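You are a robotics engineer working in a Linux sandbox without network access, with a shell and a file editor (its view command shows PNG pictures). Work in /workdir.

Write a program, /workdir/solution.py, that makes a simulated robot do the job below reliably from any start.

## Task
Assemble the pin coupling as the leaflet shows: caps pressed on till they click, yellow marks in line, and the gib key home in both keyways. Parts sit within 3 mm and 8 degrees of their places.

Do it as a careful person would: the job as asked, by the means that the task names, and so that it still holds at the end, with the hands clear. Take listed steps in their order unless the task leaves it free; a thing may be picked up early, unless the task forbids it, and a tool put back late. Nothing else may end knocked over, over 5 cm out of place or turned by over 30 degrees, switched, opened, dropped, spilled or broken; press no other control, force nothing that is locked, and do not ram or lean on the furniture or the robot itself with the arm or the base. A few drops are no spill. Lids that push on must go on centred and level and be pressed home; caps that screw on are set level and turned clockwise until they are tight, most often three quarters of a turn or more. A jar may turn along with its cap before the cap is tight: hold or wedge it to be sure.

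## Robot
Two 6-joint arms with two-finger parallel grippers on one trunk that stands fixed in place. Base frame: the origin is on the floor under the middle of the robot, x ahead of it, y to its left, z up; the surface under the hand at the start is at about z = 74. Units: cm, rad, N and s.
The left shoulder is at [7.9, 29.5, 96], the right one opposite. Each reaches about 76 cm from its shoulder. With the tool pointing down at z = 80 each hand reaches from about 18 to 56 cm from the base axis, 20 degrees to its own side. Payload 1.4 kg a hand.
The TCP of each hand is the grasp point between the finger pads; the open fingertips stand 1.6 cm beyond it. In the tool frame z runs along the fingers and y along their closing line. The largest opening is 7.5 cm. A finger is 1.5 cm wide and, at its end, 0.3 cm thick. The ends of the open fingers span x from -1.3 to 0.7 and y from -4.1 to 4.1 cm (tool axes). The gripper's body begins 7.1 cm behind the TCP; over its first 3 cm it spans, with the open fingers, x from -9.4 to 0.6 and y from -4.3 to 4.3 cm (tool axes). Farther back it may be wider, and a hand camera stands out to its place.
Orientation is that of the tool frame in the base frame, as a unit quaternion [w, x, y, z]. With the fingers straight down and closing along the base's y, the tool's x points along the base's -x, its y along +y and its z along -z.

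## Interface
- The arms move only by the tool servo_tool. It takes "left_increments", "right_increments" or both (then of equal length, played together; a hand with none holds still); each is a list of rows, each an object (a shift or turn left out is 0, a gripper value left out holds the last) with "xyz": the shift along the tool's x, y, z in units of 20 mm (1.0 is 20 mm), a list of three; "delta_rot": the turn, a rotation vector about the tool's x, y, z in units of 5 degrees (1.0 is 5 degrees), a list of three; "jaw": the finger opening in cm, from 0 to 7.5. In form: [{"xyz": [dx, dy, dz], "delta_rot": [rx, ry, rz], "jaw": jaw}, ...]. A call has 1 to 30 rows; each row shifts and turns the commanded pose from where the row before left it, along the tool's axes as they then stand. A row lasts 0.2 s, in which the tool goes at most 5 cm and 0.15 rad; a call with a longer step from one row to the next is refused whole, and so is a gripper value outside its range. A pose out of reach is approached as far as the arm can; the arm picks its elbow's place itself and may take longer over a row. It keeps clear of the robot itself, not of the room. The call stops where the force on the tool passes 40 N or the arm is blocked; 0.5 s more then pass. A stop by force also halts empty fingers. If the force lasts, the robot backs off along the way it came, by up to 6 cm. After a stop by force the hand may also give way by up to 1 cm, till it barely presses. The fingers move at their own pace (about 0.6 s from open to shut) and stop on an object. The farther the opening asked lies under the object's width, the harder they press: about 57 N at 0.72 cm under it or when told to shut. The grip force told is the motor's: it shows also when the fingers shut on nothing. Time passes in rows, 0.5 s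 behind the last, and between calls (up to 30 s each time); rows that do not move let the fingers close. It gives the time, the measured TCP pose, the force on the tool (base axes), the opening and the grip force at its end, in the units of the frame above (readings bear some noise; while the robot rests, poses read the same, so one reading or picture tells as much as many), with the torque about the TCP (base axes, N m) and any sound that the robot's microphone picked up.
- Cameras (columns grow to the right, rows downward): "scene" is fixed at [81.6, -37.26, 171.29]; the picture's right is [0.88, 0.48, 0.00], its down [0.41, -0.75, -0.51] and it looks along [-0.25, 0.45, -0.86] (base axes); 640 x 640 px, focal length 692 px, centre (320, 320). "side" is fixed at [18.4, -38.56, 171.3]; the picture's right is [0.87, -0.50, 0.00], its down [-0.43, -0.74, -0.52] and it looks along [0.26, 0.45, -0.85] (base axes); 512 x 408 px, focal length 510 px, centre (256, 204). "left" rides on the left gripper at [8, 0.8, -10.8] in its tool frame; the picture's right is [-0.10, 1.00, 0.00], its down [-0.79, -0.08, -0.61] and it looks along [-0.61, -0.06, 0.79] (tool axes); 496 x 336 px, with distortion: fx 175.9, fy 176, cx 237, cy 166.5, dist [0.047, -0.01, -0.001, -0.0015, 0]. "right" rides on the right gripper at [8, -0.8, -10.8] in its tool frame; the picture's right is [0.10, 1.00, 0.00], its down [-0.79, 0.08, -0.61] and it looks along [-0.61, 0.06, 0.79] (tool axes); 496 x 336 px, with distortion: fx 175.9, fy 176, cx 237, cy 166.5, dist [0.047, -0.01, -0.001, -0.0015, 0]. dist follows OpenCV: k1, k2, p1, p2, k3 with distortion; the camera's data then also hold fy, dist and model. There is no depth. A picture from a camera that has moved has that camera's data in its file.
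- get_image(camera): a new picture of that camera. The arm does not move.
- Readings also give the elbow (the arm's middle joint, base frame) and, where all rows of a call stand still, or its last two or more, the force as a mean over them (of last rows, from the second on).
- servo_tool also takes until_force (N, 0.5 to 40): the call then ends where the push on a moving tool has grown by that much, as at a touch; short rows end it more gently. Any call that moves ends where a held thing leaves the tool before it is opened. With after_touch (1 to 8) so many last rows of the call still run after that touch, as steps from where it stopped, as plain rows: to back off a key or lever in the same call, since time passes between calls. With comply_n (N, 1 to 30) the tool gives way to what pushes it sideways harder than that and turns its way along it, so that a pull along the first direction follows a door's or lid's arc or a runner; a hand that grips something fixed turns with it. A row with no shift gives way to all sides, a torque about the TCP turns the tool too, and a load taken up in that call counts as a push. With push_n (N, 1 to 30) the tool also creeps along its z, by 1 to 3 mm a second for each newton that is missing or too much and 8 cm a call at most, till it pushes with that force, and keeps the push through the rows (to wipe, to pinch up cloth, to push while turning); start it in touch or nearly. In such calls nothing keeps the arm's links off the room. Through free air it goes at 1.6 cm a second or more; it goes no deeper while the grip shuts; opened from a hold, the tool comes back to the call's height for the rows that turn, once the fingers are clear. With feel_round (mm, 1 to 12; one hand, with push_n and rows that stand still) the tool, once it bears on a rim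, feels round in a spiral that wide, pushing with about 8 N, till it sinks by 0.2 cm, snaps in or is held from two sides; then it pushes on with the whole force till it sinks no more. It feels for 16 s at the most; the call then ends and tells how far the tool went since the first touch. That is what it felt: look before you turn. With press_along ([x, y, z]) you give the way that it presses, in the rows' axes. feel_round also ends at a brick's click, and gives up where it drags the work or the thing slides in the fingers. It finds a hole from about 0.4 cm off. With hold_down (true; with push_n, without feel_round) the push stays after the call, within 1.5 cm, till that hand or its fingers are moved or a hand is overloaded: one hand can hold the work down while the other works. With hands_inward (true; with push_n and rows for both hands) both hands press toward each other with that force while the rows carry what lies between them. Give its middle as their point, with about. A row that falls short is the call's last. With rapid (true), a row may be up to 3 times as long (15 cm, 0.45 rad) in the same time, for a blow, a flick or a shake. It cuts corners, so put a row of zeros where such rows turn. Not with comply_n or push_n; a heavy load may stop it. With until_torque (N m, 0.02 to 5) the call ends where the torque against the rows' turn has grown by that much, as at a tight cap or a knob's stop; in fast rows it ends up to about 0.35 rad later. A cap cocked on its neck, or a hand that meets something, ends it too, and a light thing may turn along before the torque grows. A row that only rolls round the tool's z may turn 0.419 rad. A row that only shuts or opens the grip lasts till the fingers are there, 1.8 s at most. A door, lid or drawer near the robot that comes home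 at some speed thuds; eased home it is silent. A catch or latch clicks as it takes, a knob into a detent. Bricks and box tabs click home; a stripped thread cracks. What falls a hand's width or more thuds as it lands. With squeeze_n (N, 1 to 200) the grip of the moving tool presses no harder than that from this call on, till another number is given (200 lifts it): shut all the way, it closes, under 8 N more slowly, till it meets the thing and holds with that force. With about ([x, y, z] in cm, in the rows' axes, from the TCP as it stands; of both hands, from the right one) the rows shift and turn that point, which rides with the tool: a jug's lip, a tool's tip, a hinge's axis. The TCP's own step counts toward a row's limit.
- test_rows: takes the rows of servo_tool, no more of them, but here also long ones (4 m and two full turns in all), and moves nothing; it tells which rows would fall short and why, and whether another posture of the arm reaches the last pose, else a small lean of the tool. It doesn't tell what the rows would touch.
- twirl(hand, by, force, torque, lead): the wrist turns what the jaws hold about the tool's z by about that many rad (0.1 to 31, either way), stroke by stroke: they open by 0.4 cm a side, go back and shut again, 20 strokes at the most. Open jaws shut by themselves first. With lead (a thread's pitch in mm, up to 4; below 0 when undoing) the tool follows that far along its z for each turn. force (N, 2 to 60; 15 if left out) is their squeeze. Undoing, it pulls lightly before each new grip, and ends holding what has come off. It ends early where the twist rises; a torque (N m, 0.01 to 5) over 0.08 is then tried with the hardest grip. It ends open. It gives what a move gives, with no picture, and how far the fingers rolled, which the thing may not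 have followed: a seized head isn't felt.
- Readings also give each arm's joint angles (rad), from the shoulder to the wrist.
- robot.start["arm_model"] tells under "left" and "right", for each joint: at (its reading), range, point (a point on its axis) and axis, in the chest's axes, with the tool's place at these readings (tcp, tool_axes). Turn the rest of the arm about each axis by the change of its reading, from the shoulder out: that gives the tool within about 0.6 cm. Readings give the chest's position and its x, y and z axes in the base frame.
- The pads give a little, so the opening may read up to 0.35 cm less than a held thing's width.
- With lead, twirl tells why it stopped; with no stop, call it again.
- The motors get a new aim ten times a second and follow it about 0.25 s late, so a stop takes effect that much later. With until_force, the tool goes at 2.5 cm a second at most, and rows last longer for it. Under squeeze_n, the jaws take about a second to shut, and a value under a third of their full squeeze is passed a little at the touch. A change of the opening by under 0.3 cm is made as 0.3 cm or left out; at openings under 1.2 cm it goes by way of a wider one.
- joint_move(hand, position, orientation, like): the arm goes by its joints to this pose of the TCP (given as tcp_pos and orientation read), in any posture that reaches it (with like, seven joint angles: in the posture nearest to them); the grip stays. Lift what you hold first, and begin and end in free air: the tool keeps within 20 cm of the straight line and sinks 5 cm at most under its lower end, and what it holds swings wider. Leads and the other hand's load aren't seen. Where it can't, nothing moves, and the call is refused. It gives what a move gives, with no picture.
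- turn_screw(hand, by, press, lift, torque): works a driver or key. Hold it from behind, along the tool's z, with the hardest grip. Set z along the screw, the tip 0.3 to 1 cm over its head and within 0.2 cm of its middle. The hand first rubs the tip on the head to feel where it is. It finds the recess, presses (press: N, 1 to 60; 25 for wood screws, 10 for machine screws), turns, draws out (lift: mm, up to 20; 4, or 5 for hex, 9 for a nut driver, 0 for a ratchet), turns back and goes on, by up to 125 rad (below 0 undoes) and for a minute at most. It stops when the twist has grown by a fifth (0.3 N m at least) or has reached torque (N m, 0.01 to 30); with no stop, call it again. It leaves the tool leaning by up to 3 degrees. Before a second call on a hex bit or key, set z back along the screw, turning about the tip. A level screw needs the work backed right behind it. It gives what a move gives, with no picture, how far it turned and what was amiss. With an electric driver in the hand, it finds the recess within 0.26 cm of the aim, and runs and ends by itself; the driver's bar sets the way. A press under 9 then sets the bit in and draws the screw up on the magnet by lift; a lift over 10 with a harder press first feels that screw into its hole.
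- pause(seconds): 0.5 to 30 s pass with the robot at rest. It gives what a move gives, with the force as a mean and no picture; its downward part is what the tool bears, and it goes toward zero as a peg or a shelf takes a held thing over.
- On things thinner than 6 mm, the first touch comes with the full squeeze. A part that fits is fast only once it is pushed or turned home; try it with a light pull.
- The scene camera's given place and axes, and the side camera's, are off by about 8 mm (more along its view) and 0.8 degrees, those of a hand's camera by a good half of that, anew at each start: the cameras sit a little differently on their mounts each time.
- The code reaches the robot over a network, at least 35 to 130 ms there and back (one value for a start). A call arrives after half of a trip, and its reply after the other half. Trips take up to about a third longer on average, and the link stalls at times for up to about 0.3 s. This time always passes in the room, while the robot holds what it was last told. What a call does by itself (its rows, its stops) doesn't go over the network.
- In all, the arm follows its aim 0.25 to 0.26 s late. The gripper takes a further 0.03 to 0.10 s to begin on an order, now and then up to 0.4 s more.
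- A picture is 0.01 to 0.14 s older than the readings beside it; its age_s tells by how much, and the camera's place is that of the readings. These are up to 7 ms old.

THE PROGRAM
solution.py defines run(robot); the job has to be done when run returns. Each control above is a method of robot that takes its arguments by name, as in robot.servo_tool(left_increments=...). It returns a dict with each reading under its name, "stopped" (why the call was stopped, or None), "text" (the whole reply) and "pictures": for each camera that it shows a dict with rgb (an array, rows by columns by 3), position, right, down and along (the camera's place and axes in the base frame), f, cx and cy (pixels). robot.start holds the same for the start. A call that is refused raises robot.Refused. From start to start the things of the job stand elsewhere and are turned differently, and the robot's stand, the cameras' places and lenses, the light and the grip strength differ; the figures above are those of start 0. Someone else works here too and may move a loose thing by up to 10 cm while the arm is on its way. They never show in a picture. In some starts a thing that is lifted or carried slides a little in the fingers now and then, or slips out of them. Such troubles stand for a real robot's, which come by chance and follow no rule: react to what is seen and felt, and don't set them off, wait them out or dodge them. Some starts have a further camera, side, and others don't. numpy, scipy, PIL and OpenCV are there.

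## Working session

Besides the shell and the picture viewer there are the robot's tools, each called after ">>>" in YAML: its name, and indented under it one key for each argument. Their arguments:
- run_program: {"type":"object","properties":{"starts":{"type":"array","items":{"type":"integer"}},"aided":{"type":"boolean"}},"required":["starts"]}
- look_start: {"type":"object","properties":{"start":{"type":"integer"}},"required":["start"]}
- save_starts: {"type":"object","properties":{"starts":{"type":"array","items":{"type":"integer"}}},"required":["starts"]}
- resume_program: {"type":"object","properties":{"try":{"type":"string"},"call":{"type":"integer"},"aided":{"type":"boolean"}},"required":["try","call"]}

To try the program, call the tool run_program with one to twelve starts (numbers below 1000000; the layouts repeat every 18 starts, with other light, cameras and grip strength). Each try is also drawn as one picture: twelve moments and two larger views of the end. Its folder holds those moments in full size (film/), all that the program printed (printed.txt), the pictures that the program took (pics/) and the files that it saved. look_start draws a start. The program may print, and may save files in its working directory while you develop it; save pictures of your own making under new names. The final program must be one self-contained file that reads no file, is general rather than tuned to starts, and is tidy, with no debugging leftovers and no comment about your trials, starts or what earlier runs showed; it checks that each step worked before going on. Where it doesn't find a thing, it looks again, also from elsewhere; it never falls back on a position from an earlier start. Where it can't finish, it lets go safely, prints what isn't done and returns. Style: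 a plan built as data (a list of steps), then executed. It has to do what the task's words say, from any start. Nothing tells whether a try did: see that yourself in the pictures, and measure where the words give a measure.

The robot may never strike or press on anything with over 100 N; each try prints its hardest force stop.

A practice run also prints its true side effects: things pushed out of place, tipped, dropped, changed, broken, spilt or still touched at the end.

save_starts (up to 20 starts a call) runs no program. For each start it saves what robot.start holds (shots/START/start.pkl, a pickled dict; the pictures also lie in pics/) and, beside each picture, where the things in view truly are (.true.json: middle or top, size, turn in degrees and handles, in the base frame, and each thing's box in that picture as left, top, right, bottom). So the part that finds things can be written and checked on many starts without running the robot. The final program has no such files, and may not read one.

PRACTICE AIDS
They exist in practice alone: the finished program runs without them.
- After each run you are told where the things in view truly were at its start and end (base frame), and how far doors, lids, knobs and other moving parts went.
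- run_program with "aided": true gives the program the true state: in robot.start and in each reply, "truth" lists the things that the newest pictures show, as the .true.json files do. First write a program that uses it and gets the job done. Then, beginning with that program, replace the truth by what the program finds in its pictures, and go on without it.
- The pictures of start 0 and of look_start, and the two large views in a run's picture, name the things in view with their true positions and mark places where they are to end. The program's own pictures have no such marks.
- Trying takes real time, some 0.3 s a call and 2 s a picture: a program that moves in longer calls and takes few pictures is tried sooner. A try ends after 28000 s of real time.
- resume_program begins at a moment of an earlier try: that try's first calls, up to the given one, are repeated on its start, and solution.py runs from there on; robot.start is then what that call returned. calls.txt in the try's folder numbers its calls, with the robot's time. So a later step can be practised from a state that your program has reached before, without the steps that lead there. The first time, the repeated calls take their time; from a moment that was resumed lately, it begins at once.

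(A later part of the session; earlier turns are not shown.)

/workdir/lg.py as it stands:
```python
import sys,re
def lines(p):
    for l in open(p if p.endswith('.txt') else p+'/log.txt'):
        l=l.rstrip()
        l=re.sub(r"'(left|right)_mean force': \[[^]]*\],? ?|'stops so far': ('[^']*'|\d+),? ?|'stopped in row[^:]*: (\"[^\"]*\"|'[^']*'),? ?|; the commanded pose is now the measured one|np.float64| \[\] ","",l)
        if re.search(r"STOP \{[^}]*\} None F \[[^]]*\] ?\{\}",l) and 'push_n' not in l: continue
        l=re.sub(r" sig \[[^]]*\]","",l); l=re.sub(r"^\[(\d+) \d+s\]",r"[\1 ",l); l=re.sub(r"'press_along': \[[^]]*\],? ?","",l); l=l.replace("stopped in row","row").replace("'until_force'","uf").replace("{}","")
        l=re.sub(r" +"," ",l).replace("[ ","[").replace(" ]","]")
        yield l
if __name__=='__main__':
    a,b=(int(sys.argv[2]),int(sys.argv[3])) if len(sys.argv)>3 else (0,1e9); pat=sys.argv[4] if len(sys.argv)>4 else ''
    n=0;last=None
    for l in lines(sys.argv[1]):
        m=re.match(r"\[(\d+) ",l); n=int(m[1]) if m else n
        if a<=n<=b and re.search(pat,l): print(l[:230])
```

```bash
cd /workdir && cat p/76_grips.py && cat p/84_lookout.py
```

```text
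# ---------------------------------------------------------------- choosing grips

TILTS = np.radians([-32, -25, -15, -5, 5, 15, 25, 33, 40, 46, 51, 55, 58, 62])
KEY_SPINS = [spun(rad(angle)) for angle in range(-45, 46, 15)]     # closing fingers turn the key in a round hole
ASKEW = np.radians([0, 22, -22])                                   # and a part that lies, though a long round one may slip
MARGINS = {0.7: 0.0, 0.45: 0.3, 0.25: 1.0}     # room between an open finger and the part, and its cost
REGRIP_COST, RETRY_COST = 4.0, 3.0
STEEPEST = rad(63)     # tilt of the fingers, unless there is no other way
PLAY_ALONG = 0.3       # by which the fingers may miss their place along a part that lies
TOPPLE = 104           # the tilt from which a cap that is upside down falls on its side


@dataclass(eq=False)
class Grip:
    hold: Hold
    local: np.ndarray     # the part's pose in the tool frame


@dataclass(eq=False)
class Stance:
    """How a hand stands to a part that it takes or puts down."""
    cost: float
    hand: Hand
    grip: Grip
    variant: np.ndarray   # a turn of the part that makes no difference to the job
    opening: float
    lift: float           # how much higher the part and the open fingers are free

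    def tool(self, P):
        return P @ self.variant @ inv(self.grip.local)


@dataclass
class Route:
    """A grip for a part and the seat that it takes the part to, with the cost of the whole way."""
    cost: float = math.inf
    pick: Stance = None
    seat: Seat = None


def pad_point(tilt, rise):
    """The point of a pad that is to meet a part, that high over the pad's lowest corner."""
    ahead, _, up = attitude(0, tilt)
    outline = np.array([(PAD_NEAR, 0, -4), (PAD_NEAR, 0, PAD_END), (PAD_FAR, 0, PAD_END), (pad_far_edge(-4), 0, -4)])
    u, h = outline @ ahead, outline @ up
    k = h.argmin()
    near, far = np.interp(h[k] + rise, h[k::-1], u[k::-1]), np.interp(h[k] + rise, h[k:], u[k:])
    return up * (h[k] + rise) + ahead * min((near + far) / 2, near + 0.6)


def pinching(point, heading, tilt, rise):
    R = attitude(heading, tilt)
    return pose(point - R @ pad_point(tilt, rise), R)


def fingertips(T):
    """The height of the fingers' lowest corner."""
    return carry(T, [(PAD_NEAR, 0, PAD_END), (PAD_FAR, 0, PAD_END)])[:, 2].min()


def variants_of(kind):
    return [pose()] if kind.keyed else SPINS


def is_sound(kind, grip, play=0.0):
    """Whether the fingers meet the part with their pads alone, also with some play along it."""
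    def gap(more, along=0.0):
        return kind.shape.distance(carry(inv(grip.local), hand_points(grip.hold.width + more)) + along * Z).min()
    return gap(-0.4) < 0.02 < min(gap(0.2, along) for along in {-play, 0.0, play})


@lru_cache(maxsize=20)
def upright_grips(kind):
    grips = [Grip(hold, inv(pinching(hold.pinch, rad(heading), tilt, hold.rise)))
             for hold in kind.holds for heading in hold.headings for tilt in TILTS]
    return [grip for grip in grips if is_sound(kind, grip)]


def lying_grips(kind, P, care):
    """The grips for a part that doesn't stand, each with the end of it that is to come up."""
    ground, grips = carry(P, kind.shape.corners)[:, 2].min(), []
    ends = [pose()] + [pose(2 * kind.shape.middle[2] * Z, turn(math.pi * Y))] * kind.two_way
    headings = azimuth(P[:3, 2]) + np.radians([0, 180] if P[2, 2] > -0.9 else np.arange(0, 360, 30))
    for hold in [hold for hold in kind.holds if abs(P[2, 2]) < 0.3 or not hold.endwise]:
        for V in ends[:1 if hold.pinch[2] == kind.shape.middle[2] else 2]:
            point = carry(P @ V, hold.pinch)
            rises = {min(rise, point[2] - ground - 0.14) for rise in (0.65, 0.4)}
            angles = ASKEW[:1 if hold.endwise or (kind in (PIN, SHAFT) and care == CARES[0]) else 3]
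            variants = [inv(P) @ pose(point) @ spun(angle) @ pose(-point) @ P @ V for angle in angles]
            grips += [(Grip(hold, inv(pinching(point, heading + hold.endwise * math.pi / 2, tilt, rise)) @ P @ V), variants)
                      for heading, tilt, rise in product(headings, TILTS, rises)]
    return [(grip, variants) for grip, variants in grips if is_sound(kind, grip, care * PLAY_ALONG * (not grip.hold.endwise))]


def hover_of(hand, T, height):
    """The pose that high over a tool's pose, drawn back along the fingers' gap as far as it has to be."""
    behind = unit(np.cross(Z, T[:3, 1]))
    hovers = [shifted(T, height * Z + back * behind) for back in (0, 1, 2.5, 4)]
    return next((hover for hover in hovers if hand.leeway_at(angles_of(hand.side, hover)) > 0.02), hovers[0])


def awkwardness(hand, T, depth, least):
    """What speaks against a tool pose from which the hand also has to rise by depth."""
    q = angles_of(hand.side, T)
    spare = hand.leeway_at(q)
    if spare > least:
        spare = min(spare, hand.leeway_at(angles_of(hand.side, shifted(T, (depth + 0.4) * Z))))
    if spare <= least:
        return math.inf
    return 0.12 / (spare + 0.02) + ((tilt_of(T) - rad(15)) / rad(35)) ** 2 + 0.1 * q[5] ** 2


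class Planner:
    """Finds how to bring one part to a seat: at once, or by way of places where it is gripped anew."""

    def __init__(self, scene, thing, care=1.0):
        self.scene, self.thing, self.kind, self.room = scene, thing, thing.kind, Room(scene, thing, care)
        self.care, self.least_leeway, self.steepest = care, 0.02 * care, STEEPEST / care

    def stance(self, hand, grip, P, variants, depth):
        """The best way to have the part at P in that grip, or None."""
        best, tools = None, P @ np.array(variants) @ inv(grip.local)
        lowest = (tools[:, 2, :3] @ hand_points(grip.hold.width).T + tools[:, 2, 3:]).min(1)
        clear = [height > TABLE and tilt_of(T) < self.steepest for height, T in zip(lowest, tools)]
        tools, variants = tools[clear], list(compress(variants, clear))
        wider = [2.2 * abs(V[1, 0]) * (self.kind is KEY) + 1.8 * norm(V[:2, 2]) for V in variants]
        costs = [awkwardness(hand, T, depth, self.least_leeway) + grip.hold.cost + more * (1 if is_upright(P) else 4) + RETRY_COST * self.scene.failures(hand, T)
                 for T, more in zip(tools, wider)]
        for i in np.argsort(costs):
            if costs[i] >= (best.cost if best else math.inf):
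                break
            lift = max(depth, carry(P, self.kind.shape.corners)[:, 2].max() - fingertips(tools[i])) + 1.2
            hover = hover_of(hand, tools[i], lift)
            if hand.leeway_at(angles_of(hand.side, hover)) <= self.least_leeway or self.room.hand_gap(tools[i], grip.hold.width) <= 0:
                continue
            for margin, cost in MARGINS.items():
                opening = grip.hold.width + 2 * margin + wider[i]
                gap = self.room.hand_gap(tools[i], opening)
                if gap > 0 and all(self.room.hand_gap(T, opening) > 0 for T in (hover, (hover + tools[i]) / 2)):
                    cost += costs[i] + 4 * max(0.25 - gap, 0)
                    if not best or cost < best.cost:
                        best = Stance(cost, hand, grip, variants[i], opening, lift)
                    break
        return best

    def picks(self, P, depth, variants=None):
        """The ways to take the part from a pose, the best first."""
        if is_upright(P):
            grips = [(grip, variants or variants_of(self.kind)) for grip in upright_grips(self.kind)]
        else:
            grips = lying_grips(self.kind, P, self.care)
        stances = [self.stance(hand, grip, P, variants, depth) for hand in self.scene.hands.values() for grip, variants in grips]
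        return sorted(filter(None, stances), key=lambda stance: stance.cost)

    def put(self, hand, grip, seat, short=0.0):
        """The best way to have the part in a seat, or that much short of it."""
        stance = self.stance(hand, grip, seat.over(short), variants_of(self.kind), max(seat.depth - short, 0))
        if stance and seat.lean:
            leant = self.stance(hand, grip, seat.leant().over(short), [stance.variant], 0)
            return leant and replace(leant, cost=(leant.cost + stance.cost) / 2, lift=max(leant.lift, stance.lift))
        return stance and replace(stance, lift=stance.lift + short)

    def leg(self, picks, seat, limit=math.inf):
        """The best route to a seat with one of some grips; it has no grip if none costs less than the limit."""
        best = Route()
        for pick in picks:
            if pick.cost >= min(best.cost, limit):
                break
            put = self.put(pick.hand, pick.grip, seat)
            if put and pick.cost + put.cost < min(best.cost, limit):
                best = Route(pick.cost + put.cost, pick, seat)
        return best

    @cached_property
    def free_spots(self):
        """Points on the table with room for the part; first those that both hands reach best, well within its edge."""
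        def drawback(p):
            return sum((norm(p - root_of(side)) - 42) ** 2 for side in SIDES.values()) + 3 * max(10 - self.scene.inland(p), 0) ** 2

        around = disc(max(self.kind.shape.radius + 2, 4), 0.5)
        around, spots = np.c_[around, np.full(len(around), 0.7)], []
        grid = [np.array([x, y, TABLE]) for x in range(24, 62, 2) for y in range(-40, 41, 2)]
        for p in sorted(grid, key=drawback):
            if (len(spots) < 12 and all(norm(p - q) > 7 for q in spots)
                    and (norm(self.scene.bare - p, axis=1) < 4).sum() > 40 and self.room.gap(p + around, 0.0) > 0.1):
                spots.append(p)
        return spots

    def stands(self, anyhow=False):
        """Places where the part can stand for a while, the safest first."""
        places = sockets_for(self.scene, self.kind, self.thing)
        if 0 in self.kind.rests or anyhow:
            places += [Seat(None, pose(p)) for p in self.free_spots]
        return [replace(seat, local=seat.local @ V) for seat in places for V in (SPINS[::2] if self.kind.keyed else [pose()])]

    def on_table(self, tilts, spots, rolls=None):
        return [Seat(None, resting(self.kind, p, TABLE, *angles))
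                for p in spots for angles in product(rolls or self.kind.rolls, tilts, range(0, 360, 30))]

    def beds(self):
        """Places where it can lie, or from which it falls on its side."""
        tilts = [tilt for tilt in self.kind.rests if 0 < abs(tilt) < 180] + [TOPPLE] * (180 in self.kind.rests)
        return self.on_table(tilts, self.free_spots)

    def by_stand(self, picks, seat, best):
        """The best route to a seat by way of a stand, unless another one is better."""
        lasts = self.picks(seat.T, seat.depth)[:40]
        for stand in self.stands():
            extra = REGRIP_COST + 4 * (self.kind is PIN and not stand.rims)
            second = self.leg(lasts, replace(stand.leant(), lean=0), best.cost - extra - picks[0].cost)
            first = self.leg(picks[:40], stand, best.cost - extra - second.cost) if second.pick else Route()
            if first.pick:
                best = replace(first, cost=first.cost + second.cost + extra)
        return best

    def to_seat(self, picks, seat):
        """The best route to a seat, by way of a stand if that is better."""
        best = self.leg(picks, seat) if self.thing.turn_known else Route()
        return self.by_stand(picks, seat, best) if self.thing.turn_known and best.cost > REGRIP_COST + 2 else best

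    def to_stand(self, picks):
        """The best route that brings a lying part to stand."""
        best = Route()
        for stand in self.stands() + self.on_table([self.kind.slant] * bool(self.kind.slant), self.free_spots[:3]):
            best = min(best, self.leg(picks, stand, best.cost), key=lambda route: route.cost)
        return best

    def to_bed(self, picks, seat):
        """A route that lays a part down elsewhere, from where it can be brought to a seat or to stand."""
        firsts = sorted((self.leg(picks[:30], bed) for bed in self.beds()), key=lambda route: route.cost)
        for first in [route for route in firsts[:20] if route.pick]:
            seconds = self.picks(first.seat.T, 0.0)
            if (self.thing.turn_known and self.leg(seconds, seat).pick) or self.to_stand(seconds).pick:
                return first
        return Route()

    def to_open_ground(self, picks):
        """A route that takes a leaning part as it is to where it has nothing to lean on."""
        roll, tilt, _ = Rotation.from_matrix(self.thing.T[:3, :3]).as_euler("zyz", degrees=True)
        return min((self.leg(picks[:10], place) for place in self.on_table([tilt], self.free_spots[:4], [roll])),
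                   key=lambda route: route.cost, default=Route())

    def route(self, seat):
        """The first stretch of the best way to a seat."""
        thing = self.thing
        picks = self.picks(thing.T, thing.depth, KEY_SPINS if self.kind is KEY and thing.depth < 2 else None)
        ways = [partial(self.to_seat, picks, seat)]
        if not is_upright(thing.T):
            ways.insert(0 if self.kind.slant else 1, partial(self.to_stand, picks))
            ways += [partial(self.to_bed, picks, seat)] + [partial(self.to_open_ground, picks)] * (not lies_flat(self.kind, thing.T))
        return next((route for route in (way() for way in ways if picks) if route.pick), Route())


# ---------------------------------------------------------------- looking round

SURVEY = ((0, 0), (10, 18), (8, 40), (-8, 40), (-10, 20), (-24, 18))     # from the lower half, to each hand's own side
WIDE = ((50, 27), (42, 30), (60, 25), (35, 34), (70, 24))     # a camera's dip in degrees and its distance
CLOSE = ((50, 16), (40, 18), (60, 17), (45, 21), (72, 18), (60, 23), (32, 24))
CAMERA_DIP = rad(52.4)     # of a hand's camera with the fingers straight down
SURE_RATE = 0.55
LEAST_EXPOSURE = 0.4     # of a part in a picture that is to tell whether it is there


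def way_of(bearing, dip):
    return np.array([math.cos(bearing) * math.cos(dip), math.sin(bearing) * math.cos(dip), -math.sin(dip)])


def looking_at(hand, point, bearing, dip, distance, over, aside):
    """The tool's pose whose camera sees a point along a bearing and dip, that far off the line to the fingers."""
    R = attitude(bearing + aside, CAMERA_DIP + over - dip)
    return pose(point - distance * way_of(bearing, dip) - R @ hand.camera.local[:3, 3], R)


def viewpoint(room, hand, point, bearing, ways):
    """A free pose from which a hand's camera sees a point along a bearing, or None."""
    for aside, (dip, distance) in product(np.radians([0, 30, -30]), ways):
        T = looking_at(hand, point, bearing, rad(dip), distance, rad(20), aside)
        if hand.leeway_at(angles_of(hand.side, T)) > 0.08 and room.hand_gap(T, 7.5) > 2:
            return T
    return None


class Lookout:
    """Takes the cameras to where they see what is needed."""

    def __init__(self, scene, motion):
        self.scene, self.motion = scene, motion
        self.fixed = [name for name in scene.cameras if name not in scene.hands]

    def first_look(self):
        pictures = self.scene.robot.start["pictures"]
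        views = [self.scene.picture(name, pictures[name]) for name in self.fixed + list(self.scene.hands) if name in pictures]
        Search(self.scene, views).find([BASE, UPPER], 2, 9)

    def go(self, hand, T):
        """Takes an empty hand to a viewpoint. Returns whether it got there."""
        if T is None or hand.held:
            return False
        try:
            self.motion.travel(hand, T, jaw=7.5)
        except Trouble:
            return False
        return True

    @contextmanager
    def album(self):
        """A list for pictures that are kept for a while."""
        kept = []
        try:
            yield kept
        finally:
            for view in kept:
                self.scene.belief.drop(view.frame)

    def search(self, stops, swing=0.0):
        """Looks at some points, each with a hand, and brings the scene up to date."""
        scene = self.scene
        with self.album() as kept:
            kept += [scene.look(name, keep=True) for name in scene.hands if scene.lost]
            scene.lost.clear()
            for hand, point in stops:
                if self.go(hand, viewpoint(Room(scene), hand, point, azimuth(point - root_of(hand.side)) + swing, WIDE)):
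                    kept.append(scene.look(hand.name, *scene.near(point, 15), keep=True))
            self.motion.park_both()
            Search(scene, [scene.look(name, *scene.things) for name in self.fixed] + kept).find_all()

    def survey(self, swing=0.0):
        x, y = self.scene.all(BASE)[0].T[:2, 3] if self.scene.all(BASE) else (50, 0)
        self.search([(hand, np.array([x + dx, y + dy * hand.side, TABLE + 2]))
                     for hand in self.scene.hands.values() for dx, dy in SURVEY], swing)

    def seek_lost(self):
        if self.scene.lost:
            self.search(list(product(self.scene.hands.values(), self.scene.lost)))

    def confirm(self, hand, thing, doubt=0.0):
        """Looks at a part that a hand has come to, and at what stands round it. All may be off by some doubt,
        but what is half hidden is sought more closely, as it is easily mistaken."""
        scene = self.scene
        near = [other for other in scene.near(thing.middle, 9) if other.state == "loose"]

        def exposure(other):
            return other.kind.shape.exposure(other.T, hand.camera.T[:3, 3], scene.placed(other))

        for other in near + scene.racks_under(thing):
            if not other.parent:
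                off = doubt * (1 if other.depth or exposure(other) > 0.7 else 0.3)
                other.loosen(level_spread(other.T, off, (20 if other.kind is KEY else 4) * off, 0, 0.1 * off))
        view = scene.look(hand.name, thing, *near)
        rate, least = view.seen[thing].rate if thing in view.seen else 0.0, DOUBTFUL_MERIT if is_upright(thing.T) else GOOD_MERIT
        if exposure(thing) > LEAST_EXPOSURE and rate < SURE_RATE and Search(scene, [view], thing).worth()[0] < least:
            scene.lose(thing)
            raise Trouble(f"the {thing.kind.name} isn't where it was")
        return view

    def circle(self, thing, point, *bearings):
        """Brings a camera close to a point of a part again and again, along bearings as new as can be. Yields its hand."""
        room, others, taken, places = Room(self.scene), self.scene.placed(thing), list(bearings), []
        for bearing in np.radians(np.arange(0, 360, 30)):
            ways = sorted(CLOSE, key=lambda way: -round(4 * thing.kind.shape.exposure(thing.T, point - way[1] * way_of(bearing, rad(way[0])), others)))
            poses = [(hand, viewpoint(room, hand, point, bearing, ways)) for hand in self.scene.hands.values()]
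            places += [(hand, bearing, T, thing.kind.shape.exposure(thing.T, (T @ hand.camera.local)[:3, 3], others))
                       for hand, T in poses if T is not None]

        def worth(place):
            hand, bearing, T, exposure = place
            return exposure * (0.2 + min([1.8] + [abs(wrap(bearing - other)) for other in taken])) - 0.01 * norm((T - hand.T)[:3, 3])

        while places:
            places.sort(key=worth)
            hand, bearing, T, _ = places.pop()
            if self.go(hand, T):
                taken.append(bearing)
                yield hand

    def inspect(self, thing):
        """Looks closely at a part from three sides and finds anew what it is and how it rests, if it is there."""
        scene, point, found = self.scene, thing.middle, thing
        with self.album() as kept:
            kept += [scene.look(hand.name, keep=True) for hand in islice(self.circle(thing, point), 3)]
            if kept:
                T = thing.T
                scene.forget(thing)
                kinds = [kind for kind in scene.lacks(PARTS) if kind.colour in thing.kind.shows]
                search = Search(scene, kept)
                former = search.refitted(thing.kind, T) if T[2, 2] > 0.99 and thing.kind in kinds else NOTHING
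                found = search.explain(search.views[0], search.views[0].pixels(search.centred(thing.kind, point)), kinds, former)
        if found:
            found.checked = True
        else:
            scene.empty.append(point)
        scene.weed()

    def check(self, kind):
        """Inspects the parts of a kind of which it isn't sure how they rest, the likeliest first."""
        while True:
            things = [thing for thing in self.scene.all(kind) if thing.state == "loose" and not thing.checked]
            if not things:
                return
            self.inspect(max(things, key=lambda thing: thing.merit))

    def find_keyway(self, shaft):
        """Looks at a standing shaft from several sides until its keyway shows clearly."""
        scores = np.zeros(len(TURNS))
        for hand in islice(self.circle(shaft, carry(shaft.T, (0, 0, 5.5))), 5):
            view = self.confirm(hand, shaft, 0.5)
            if shaft in view.seen:
                scores += keyway_scores(view, shaft, self.scene.blockers(view, SHAFT.shape, shaft.T, shaft))
            if scores.max() > scores[abs(wrap(TURNS - TURNS[scores.argmax()])) > rad(25)].max() + 6:
                break
        if not scores.any():
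            raise Trouble("the shaft's keyway can't be seen")
        off = wrap(TURNS[scores.argmax()] - azimuth(shaft.T[:3, 0]))
        if not shaft.turn_known or abs(off) > rad(12):
            shaft.rebase(spun(off))
            shaft.loosen(spread_of(0, 0, 0, 0, 0, 5))
        shaft.turn_known = True

    def watch(self, hand, tool, then):
        """Brings the other hand's camera to where it sees the held part from another side, with the tool at a pose."""
        other, room, part = self.motion.other(hand), Room(self.scene), hand.held
        P, balls = tool @ part.local, balls_at(hand, hand.T, tool, then)
        point = carry(P, part.kind.shape.middle)
        ray = unit(point - (tool @ hand.camera.local)[:3, 3])
        blockers = [(hand.shape, tool), (arm_shape(hand.side, angles_of(hand.side, tool)), pose())] + self.scene.placed(part)

        def worth(eye):
            return part.kind.shape.exposure(P, eye, blockers) * (1.05 - (unit(point - eye) @ ray) ** 2)

        ways = [(worth(point - 22 * way_of(bearing, dip)), bearing, dip)
                for bearing in np.radians(np.arange(0, 360, 15)) for dip in np.radians([20, 32, 45, 60])]
        options = sorted([(score / distance, bearing, dip, distance) for score, bearing, dip in ways
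                          for distance in (17, 20, 24, 29, 35)], reverse=True)
        eye, (right, down, along) = other.camera.T[:3, 3], carry(inv(other.camera.T), point)
        blockers.append((other.shape, other.T))
        present = (abs(right) < along and -0.7 * along < down < 0.2 * along) * worth(eye) / norm(point - eye)
        for score, bearing, dip, distance in options:
            if 0.7 * score <= present:
                return
            for over, aside in np.radians([(12, 35), (12, -35), (24, 0), (24, 25), (24, -25), (0, 42), (0, -42)]):
                T = looking_at(other, point, bearing, dip, distance, over, aside)
                if (other.leeway_at(angles_of(other.side, T)) > 0.08 and balls_gap(balls_at(other, T), balls) > ARM_GAP + 1
                        and fingertips(T) > SAFE_HEIGHT - 1 and room.hand_gap(T, other.width) > TRAVEL_GAP):
                    way = find_way(room, other, hand, T, other.width)
                    if way:
                        self.motion.play(other, way)
                        return
                    break
```

```bash
cd /workdir && cat p/70_scene.py && sed -n 1,110p p/72_search.py
```

```text
# ---------------------------------------------------------------- the scene

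FAIR_RATE, GOOD_RATE, FINGER_RATE, MOST_SURPRISE = 0.23, 0.35, 0.6, 30
POOR_MERIT, DOUBTFUL_MERIT, LEAST_MERIT, GOOD_MERIT = 0.6, 0.75, 0.9, 1.0
CLEAR_MERIT, FAIR_MERIT, SURE_MERIT = 1.15, 1.25, 1.7


class Scene:
    """The things and the hands, kept up to date from pictures."""

    def __init__(self, robot):
        self.robot, self.belief, self.things, self.table_colours = robot, Belief(), [], {}
        self.ends = (-56.0, 56.0)     # how far the table is known to go to the right and to the left
        self.edge = np.float32([(15, -70), (90, -70), (90, 70), (15, 70)])
        self.bare = np.zeros((0, 3))  # points at which the table's top was seen
        self.lost = []                # and near which parts went missing
        self.upset = False            # whether any has so far
        self.empty = []               # points at which a close look showed no part
        self.shunned = []             # hands and tool poses with which the present step went wrong
        self.begun = []               # kinds and seats: where that step may have left a part
        self.hands = {name: Hand(self.belief, name, robot.start) for name in SIDES}
        self.cameras = {name: hand.camera for name, hand in self.hands.items()}
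        for name, picture in robot.start["pictures"].items():
            if name not in self.cameras:
                axes = Rotation.from_matrix(np.c_[picture["right"], picture["down"], picture["along"]])
                self.cameras[name] = Frame(self.belief, pose(picture["position"], axes.as_matrix()),
                                           spread_of(0.7, 0.7, 1.3, 0.7, 0.7, 0.7))

    def read(self, reply):
        for hand in self.hands.values():
            hand.read(reply)

    def all(self, *kinds):
        return [thing for thing in self.things if thing.kind in kinds]

    def doubts(self, thing):
        """How many reasons there are not to count on a thing."""
        troubles = sum(norm(T[:3, 3] - thing.middle) < 3 for _, T in self.shunned) * (thing.state == "loose")
        return 0 if thing.state in ("held", "seated") else troubles + (not thing.is_sure)

    def lacks(self, kinds):
        return [kind for kind in kinds if sum(not self.doubts(thing) for thing in self.all(kind)) < kind.count]

    def add(self, kind, local, spread, parent=None):
        self.things.append(Thing(self.belief, kind, local, spread, parent))
        return self.things[-1]

    def on(self, thing):
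        return [other for other in self.things if other.parent is thing]

    def forget(self, thing):
        for other in self.on(thing):
            other.attach(None)
        self.things.remove(thing)
        self.belief.drop(thing)

    def weed(self):
        """Forgets what is in doubt of the kinds of which enough are known."""
        for thing in [thing for thing in self.things if thing.state == "loose" and not thing.is_sure and not self.lacks([thing.kind])]:
            self.forget(thing)

    def racks_under(self, thing):
        return [rack for rack in self.all(*RACKS) if rack.kind.shape.distance(carry(inv(rack.T), [thing.T[:3, 3]]))[0] < 0.5]

    def lose(self, thing, racks=()):
        """Forgets a part that isn't where it was, with the rack that it stood in and all that is on that."""
        racks = {*racks, *self.racks_under(thing)}
        self.lost.append(np.r_[thing.middle[:2], TABLE + 1])
        self.upset = True
        for other in [other for other in self.things if other is thing or racks & set(self.racks_under(other))]:
            self.forget(other)

    def failures(self, hand, T):
        """How often the present step has gone wrong with a hand about a pose."""
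        return sum(math.exp(-norm((T - there)[:3, 3] / 4) ** 2 - norm((T - there)[:3, :3] / 0.5) ** 2)
                   for who, there in self.shunned if who is hand)

    def inland(self, point):
        """How far a point is within the table's edge."""
        return cv2.pointPolygonTest(self.edge, point[:2].tolist(), True)

    def ground_at(self, point):
        """The height of the large things' top at a point."""
        heights = [TABLE]
        for thing in self.all(UPPER, *FIXTURES):
            over = carry(inv(thing.T), [[*point[:2], TABLE + 50]])
            for solid in thing.kind.shape.solids:
                near, far = solid.span(over, -Z[None], 0)
                heights += [TABLE + 50 - near[0]] * bool(far[0] > near[0])
        return max(heights)

    def grounds(self, view, uv, height):
        """The heights of the surfaces on which a thing may stand whose middle, that high over them, shows there."""
        levels = TABLE + np.array([0, PLATE_TOP, 1.17, 1.4, 2.0, FLANGE_TOP, FLANGE_TOP + 2.4])
        return [z for z in levels if any(abs(self.ground_at(p) - z) < 0.11 for p in view.on_plane(uv + disc(3, 3), z + height))]

    def placed(self, but=None):
        return [(thing.kind.shape, thing.T) for thing in self.things if thing is not but]

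    def picture(self, camera, picture=None, keep=False):
        """Takes a picture. One to keep gets a frame of its own, which stays when the hand moves on."""
        frame = self.cameras[camera]
        view = View(picture or self.robot.get_image(camera=camera)["pictures"][camera], frame.copy() if keep else frame)
        shapes = [(hand.shape, hand.T) for hand in self.hands.values()]
        shapes += [(arm_shape(hand.side, hand.true_q), pose()) for name, hand in self.hands.items() if name != camera]
        view.robot = [(shape, inv(view.frame.T) @ T) for shape, T in shapes]
        view.balance(view.paint(shapes + self.placed(), 4), self.table_colours.setdefault(camera, []))
        return view

    def blockers(self, view, shape, T, but=None):
        return view.before(shape, T, self.placed(but) + view.robot_shapes())

    def sight(self, view, thing, spread=None):
        """Fits a thing in a picture, within its doubt or a smaller spread, and learns from the fit if it is sound."""
        shape, A = thing.kind.shape, thing.rates_from(view.frame)
        fit = view.fit(shape, thing.T, A @ self.belief.P @ A.T if spread is None else spread, self.blockers(view, shape, thing.T, thing))
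        if fit and fit.rate > (GOOD_RATE if fit.loose else FAIR_RATE) and fit.surprise < MOST_SURPRISE:
            self.belief.absorb(A, fit.H, fit.g)
            view.seen[thing] = fit
        return view.seen.get(thing)

    def sight_fingers(self, view, hand):
        """Learns where a hand's camera sits from its fingers, which at first may be well nearer or farther than told."""
        A = hand.rates_from(view.frame)
        starts = [shifted(hand.T, far * view.frame.T[:3, 2]) for far in ([0] if hand.finger_looks else np.arange(-2.4, 2, 0.6))]
        fits = [(view.fit(hand.shape, T, A @ self.belief.P @ A.T, []), T) for T in starts]
        rate, fit, T = max([(fit.rate, fit, T) for fit, T in fits if fit], key=first, default=(0, None, None))
        if rate > FINGER_RATE:
            self.belief.absorb(A, fit.H, fit.g + fit.H @ twist_of(inv(hand.T) @ T))
            hand.finger_looks += 1

    def mind_slide(self, view, hand):
        """Lets the held part slide up or down in the fingers if the hand's picture fits that clearly better."""
        thing, shape, slide = hand.held, hand.held.kind.shape, level_spread(hand.held.T, 0.05, 0.5, 0.5, 0.4)
        blockers, spread = self.blockers(view, shape, thing.T, thing), thing.doubt(view.frame)
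        stayed, slid = (view.fit(shape, thing.T, spread + more, blockers) for more in (0, slide))
        if stayed and slid and slid.rate > max(GOOD_RATE, stayed.rate + 0.15):
            thing.loosen(slide)
            hand.allow_slip(0.05, 1, 0.1)

    def mind_turn(self, view, hand):
        """Shifts and turns the held key between the pads if a picture from its side fits that clearly better."""
        key, pads, slip = hand.held, pose(hand.hold.pinch), hand.slip(0.1, 5, 0.4)
        blockers, spread = self.blockers(view, KEY.shape, key.T, key), key.doubt(view.frame)
        stayed = view.fit(KEY.shape, key.T, spread, blockers)
        fits = [view.fit(KEY.shape, key.T @ pads @ pose(R=turn(angle * key.local[1, :3])) @ inv(pads), spread + slip, blockers)
                for angle in np.radians([0, -14, 14])]
        rate, T = max([(fit.rate, fit.T) for fit in fits if fit], key=first, default=(0.0, None))
        if stayed and rate > max(FINGER_RATE, stayed.rate + 0.2):
            key.rebase(inv(key.T) @ T)
            key.loosen(slip / 4)

    def near(self, point, reach):
        return [thing for thing in self.things if thing.kind.holds and norm(thing.middle - point) < reach]

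    def learn(self, view, hand, wanted):
        if hand and not hand.held and hand.width > 1.2 and hand.finger_looks < 16:
            self.sight_fingers(view, hand)
        if hand and hand.held:
            self.mind_slide(view, hand)
        for thing in dict.fromkeys(self.all(BASE) + self.all(UPPER, *FIXTURES) + list(wanted)):
            if view.shows(view.pixels(carry(thing.T, thing.kind.shape.corners))).any():
                if thing.kind is KEY and thing.state == "held" and thing.parent is not hand:
                    self.mind_turn(view, thing.parent)
                self.sight(view, thing)
        view.amiss = not view.seen and any(view.outline(BASE.shape, base.T, self.blockers(view, BASE.shape, base.T, base), 3.0).share > 0.25
                                           for base in self.all(BASE))

    def look(self, camera, *wanted, keep=False, again=True):
        """Takes a picture and learns from the large things in it and from the wanted ones."""
        view = self.picture(camera, keep=keep)
        self.learn(view, self.hands.get(camera), wanted)
        if not (view.amiss and again):
            return view
        if keep:
            self.belief.drop(view.frame)
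        self.read(self.robot.pause(seconds=2.0))
        return self.look(camera, *wanted, keep=keep, again=False)


# ---------------------------------------------------------------- finding things

NOTHING = 0.0, None, None, None
SNUG = spread_of(0.1, 0.1, 0.1, 1, 1, 1)
LEAST_FILL = 0.2
VIVID = "red", "yellow"
CLOSE_WORTH = 1.5     # of closeness against merit, in telling one pose of a part from another
THIN_WORTH = 0.3      # the merit that the thin key gains by fitting into the outline of any other grey part
TURNS = np.radians(np.arange(0, 360, 4))
SPINS = [spun(rad(angle)) for angle in range(0, 360, 15)]
GRID = np.stack(np.meshgrid(np.arange(10, 110), np.arange(-90, 90), TABLE, indexing="ij"), -1)[:, :, 0]


def best_match(plan, inner, outer, yaws):
    """How well and where on a map of the GRID one box stands out from a larger one; each has a middle x and half sizes."""
    x, y = np.mgrid[-30:31, -30:31].astype(np.float32)
    found = []
    for yaw in np.radians(yaws):
        u, v = x * math.cos(yaw) + y * math.sin(yaw), y * math.cos(yaw) - x * math.sin(yaw)
        under, around = (ramp(length - abs(u - at), -0.5, 0.5) * ramp(width - abs(v), -0.5, 0.5) for at, length, width in (inner, outer))
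        around -= under
        match = cv2.filter2D(plan, -1, under / under.sum() - around / around.sum(), borderType=cv2.BORDER_CONSTANT)
        found.append((match.max(), pose(GRID[np.unravel_index(match.argmax(), match.shape)], turn(yaw * Z))))
    return max(found, key=first)


def resting(kind, middle, ground, *angles):
    """The pose of a thing on the ground with its middle over a point, at a roll, tilt and yaw in degrees."""
    R = Rotation.from_euler("zyz", angles, degrees=True).as_matrix()
    return pose(np.r_[(middle - R @ kind.shape.middle)[:2], ground - (kind.shape.corners @ R[2]).min()], R)


def is_upright(T):
    return T[2, 2] > math.cos(rad(28))


def lies_flat(kind, T):
    return min(abs(deg(angle_between(T[:3, 2], Z)) - abs(tilt)) for tilt in kind.rests) < 0.6


def rarity(kind, T):
    """The merit by which a pose has to be better than an upright one to be taken instead."""
    return 0.06 * (T[2, 2] < 0.99) + 0.1 * (not lies_flat(kind, T))


@dataclass(eq=False)
class Seat:
    """A place for a part: a pose in a parent frame."""
    parent: Frame
    local: np.ndarray
    rims: tuple = ()       # how high over its place the part is at each rim that it passes on its way in
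    bite: float = 0.0      # and when it has caught, so that it may be pressed
    force: float = 0.0     # with which it has to be pressed home
    clicks: bool = False
    lean: float = 0.0      # by which the part has room to lean in it

    @property
    def T(self):
        return self.parent.T @ self.local if self.parent else self.local

    @property
    def depth(self):
        return max(self.rims, default=0.0)

    def over(self, height):
        return self.T @ pose(height * Z) if self.rims else shifted(self.T, height * Z)

    def turned(self, angle):
        return replace(self, local=self.local @ spun(angle))

    def leant(self, share=1.0):
        """The place of a part that leans back by a share of its room. Leaning forward, the key is hard to grip."""
        pivot = pose(self.depth / 2 * Z)
        return replace(self, local=self.local @ pivot @ pose(R=turn(share * self.lean * X)) @ inv(pivot))

    def leanings(self):
        return [self.leant(share) for share in ((1, 0, -1) if self.lean else (0,))]

    def heights(self):
        """The places of a part that has stuck on its way in, as it can't where it has room to lean."""
        return [replace(self, local=self.local @ pose(height * Z), rims=(max(self.depth - height, 0.0),))
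                for height in np.arange(0.4, self.depth + 0.1, 0.2) if not self.lean]


def sockets_for(scene, kind, but=None):
    """The free places in the racks where such a part can stand."""
    seats = [Seat(rack, pose((x, 0, z)), (depth,), depth - 0.3, lean=rad(leans[kind.name]))
             for rack in scene.all(*RACKS) for x, z, depth, leans in rack.kind.sockets if kind.name in leans]
    return [seat for seat in seats if set(scene.near(carry(seat.T, kind.shape.middle), 1.5)) <= {but}]


def keyway_scores(view, shaft, blockers):
    """For each of the TURNS of a shaft that was fitted in a picture, how much of its keyway then shows."""
    T = view.shown(view.seen[shaft])
    T = T @ spun(-azimuth(T[:3, 0]))
    plain, scores = view.outline(PLAIN_SHAFT, T, blockers, 0.7), np.zeros(len(TURNS))
    top = plain.points[:, 2] > 6.1
    for i, angle in enumerate(TURNS if top.sum() >= 8 else ()):
        line = view.outline(KEYWAY, T @ spun(angle), blockers, 0.8)
        if len(line.uv):
            own = ((cdist(line.uv, plain.uv) > 1.5) | (abs(line.normals @ plain.normals.T) < 0.8)).all(1)
            scores[i] = 0.8 * (view.support(line) - 0.25) @ (own * np.where(line.points[:, 2] > 6.19, 1, 0.1))
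        rim, gap = view.support(plain)[top], unit(plain.points[top, :2]) @ spun(angle)[:2, 1] > 0.955
        scores[i] += 0.7 * (rim.mean() - rim[gap]).sum()
    return scores


class Volume:
```

```bash
cd /workdir && cat t122.py && cat t93.py | head -60 && ls runs/027_start173/pics | awk -F_ '{print $1}' | sed -n '1,5p' && ls runs/027_start173/pics | wc -l
```

```text
"t122 RUN r x y z n...: crops without and with outlines"
from off import *
run,r=sys.argv[1],float(sys.argv[2]); p=np.array(sys.argv[3:6],float); N=list(map(int,sys.argv[6:])); ims=[];tags=[]
S=[s for s in snaps('runs/'+run) if s['n'] in N]
for o in (False,True):
    for s in S: ims.append(np.ascontiguousarray(crop(s,p,r,min(400,1300//len(S)),o))); tags.append(f"{s['n']} {s['camera']}")
sheet(ims,'v/a.png',len(S),tags)
"t93 RUN a b r [kind]: crops of the pictures of a call range round the wanted thing (or last thing of a kind)"
from off import *
run,a,b,r=sys.argv[1],int(sys.argv[2]),int(sys.argv[3]),float(sys.argv[4]); ims=[];tags=[]; p=None
if len(sys.argv)>6: p=np.array(sys.argv[5:8],float)
for s in snaps('runs/'+run):
    if a<=s['n']<=b:
        c=[carry(t['T'],KINDS[t['kind']].shape.middle) for t in s['things'] if (t['kind'].startswith(sys.argv[5]) and t['wanted'] if len(sys.argv)==6 else t['wanted'])]
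        if c and len(sys.argv)<7: p=c[-1]
        if p is not None and view_of(s).shows(view_of(s).pixels(p)): ims.append(np.ascontiguousarray(crop(s,p,r,230))); tags.append(f"{s['n']} {s['camera']}")
sheet(ims[:20],'v/a.png',5,tags)
000
000
000
000
000
1504
```

```bash
cd /workdir && python3 -W ignore lg.py runs/027_start173 690 772 | cut -c1-190 | uniq | head -60
```

```text
[691 obs off [-1.48 -0.56 4.05] lean 1.8 yaw -0.5 low:0.80/0 upp:0.69/3 | low:0.75/2 upp:0.52/1
[695 obs off [0.29 -0.09 0.57] lean 0.1 yaw 0.1 low:0.72/2 upp:0.77/1 | low:0.75/1 upp:0.49/2
[695 judge 1.75 [1.81, 1.5] at [-0.29 0.08 0.57] lean 0
[695 STEP shaft
[697 confirm [56.8 -4.3 73.98] rate/sur (0.59, 0.3)
[700 confirm [56.84 -4.24 73.96] rate/sur (0.79, 1.3)
[702 confirm [56.83 -4.2 73.97] rate/sur (0.74, 5.0)
[702 KEYWAY 82.0 base -90.5
[702 PICK shaft [56.83 -4.2 73.97] right tilt 33 head 37 open 3.4 cost 0.9
[705 confirm [56.82 -4.31 73.99] rate/sur (0.59, 0.4)
[707 confirm [56.79 -4.32 74.] rate/sur (0.62, 0.4)
[714 picked w 1.91 grip err mm/deg [1.81 1.81 0.22 0.27 -0.27 1.08]
[716 PUT shaft [36. -24. 74.] () None
[718 obs off [-0.27 2.92 32.75] lean 0.7 yaw -0.2 low:0.81/4 sha:0.73/1
[719 STOP {uf: 8.0} row 14 (right hand): force F [-1.5 -2.3 -1.]
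[720 obs off [0.35 -2.12 2.88] lean 0.6 yaw -0.4 low:0.80/2 sha:0.63/0
[721 STOP {uf: 13.0} row 4 (right hand): force F [1.2 1. 3.4]
[722 obs off [0.39 -0.91 2.89] lean 0.6 yaw -0.4 low:0.80/1 sha:0.65/0
[722 insert -> True {'feel': False}
[725 obs off [1.31 -0.48 1.82] lean 0.2 yaw 0.4 low:0.81/0 sha:0.65/4
[725 judge 1.41 [1.41] at [0.47 1.31 1.82] lean 0
[727 confirm [36.25 -24.11 74.17] rate/sur (0.6, 0.2)
[729 confirm [36.16 -24.13 74.19] rate/sur (0.6, 0.5)
[729 KEYWAY -0.9 base -90.5
[729 PICK shaft [36.16 -24.13 74.19] right tilt 25 head 59 open 3.4 cost 0.4
[731 confirm [36.21 -24.16 74.2] rate/sur (0.59, 0.1)
[733 confirm [36.2 -24.16 74.22] rate/sur (0.6, 0.1)
[738 picked w 1.91 grip err mm/deg [-0.58 0.34 0.9 0.05 0.09 -1.14]
[740 PUT shaft [45.71 -6.59 80.86] (2.8,) upper half
[742 watch from [9.01 31.69 9.35] right tilt 24 head -29
[744 obs off [0.01 2.79 39.08] lean 1.0 yaw -0.2 low:0.65/2 upp:0.77/4 sha:0.62/1 | low:0.67/2 upp:0.57/0 sha:0.73/1
[747 obs off [0.01 -0.66 32.05] lean 1.2 yaw -0.5 low:0.66/5 upp:0.76/5 sha:0.66/1 | low:0.68/1 upp:0.56/0 sha:0.71/0
[748 STOP {uf: 8.0} row 15 (right hand): force F [-3.6 -3.2 4.2]
[750 obs off [-0.05 -0.38 0.53] lean 0.1 yaw -0.0 low:0.74/1 upp:0.72/3 sha:0.50/0 | low:0.69/0 upp:0.53/0 sha:0.42/0
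[750 insert -> True {'feel': False}
[754 obs off [0.06 -0.28 0.14] lean 0.1 yaw -0.1 low:0.68/3 upp:0.75/2 sha:0.61/1 | low:0.70/0 upp:0.56/0 sha:0.54/1
[754 judge 1.61 [1.62, 1.57] at [-0.07 0.28 0.14] lean 1
[756 confirm [45.7 -6.63 80.88] rate/sur (0.48, 0.4)
[756 KEYWAY -90.8 base -90.5
[756 STEP gib key
[756 PICK gib key [58.96 6.4 74.5] left tilt 32 head -67 open 2.57 cost 2.0
[758 confirm [59.07 6.31 74.48] rate/sur (0.94, 2.8)
[760 confirm [59.1 6.31 74.47] rate/sur (0.9, 0.9)
[765 picked w 0.49 grip err mm/deg [0. -0.85 0.63 -0.13 0. 0.]
[767 PUT gib key [32.74 13.4 74.64] (1.4,) pin rack
[770 watch from [6.2 -24.3 13.05] left tilt 32 head -90
[772 TURNED [-0.33 -2.93 2.32 7.61 -0.16 0.11]
[772 obs off [-1.38 4.07 27.69] lean 6.9 yaw 0.2 low:0.64/4 pin:0.90/10 gib:0.92/1 | pin:0.84/2 gib:0.84/1
```

```bash
cd /workdir && python3 -W ignore t93.py 027_start173 795 862 4.5 gib && cp v/a.png v/a1.png
```

```text
(no output)
```

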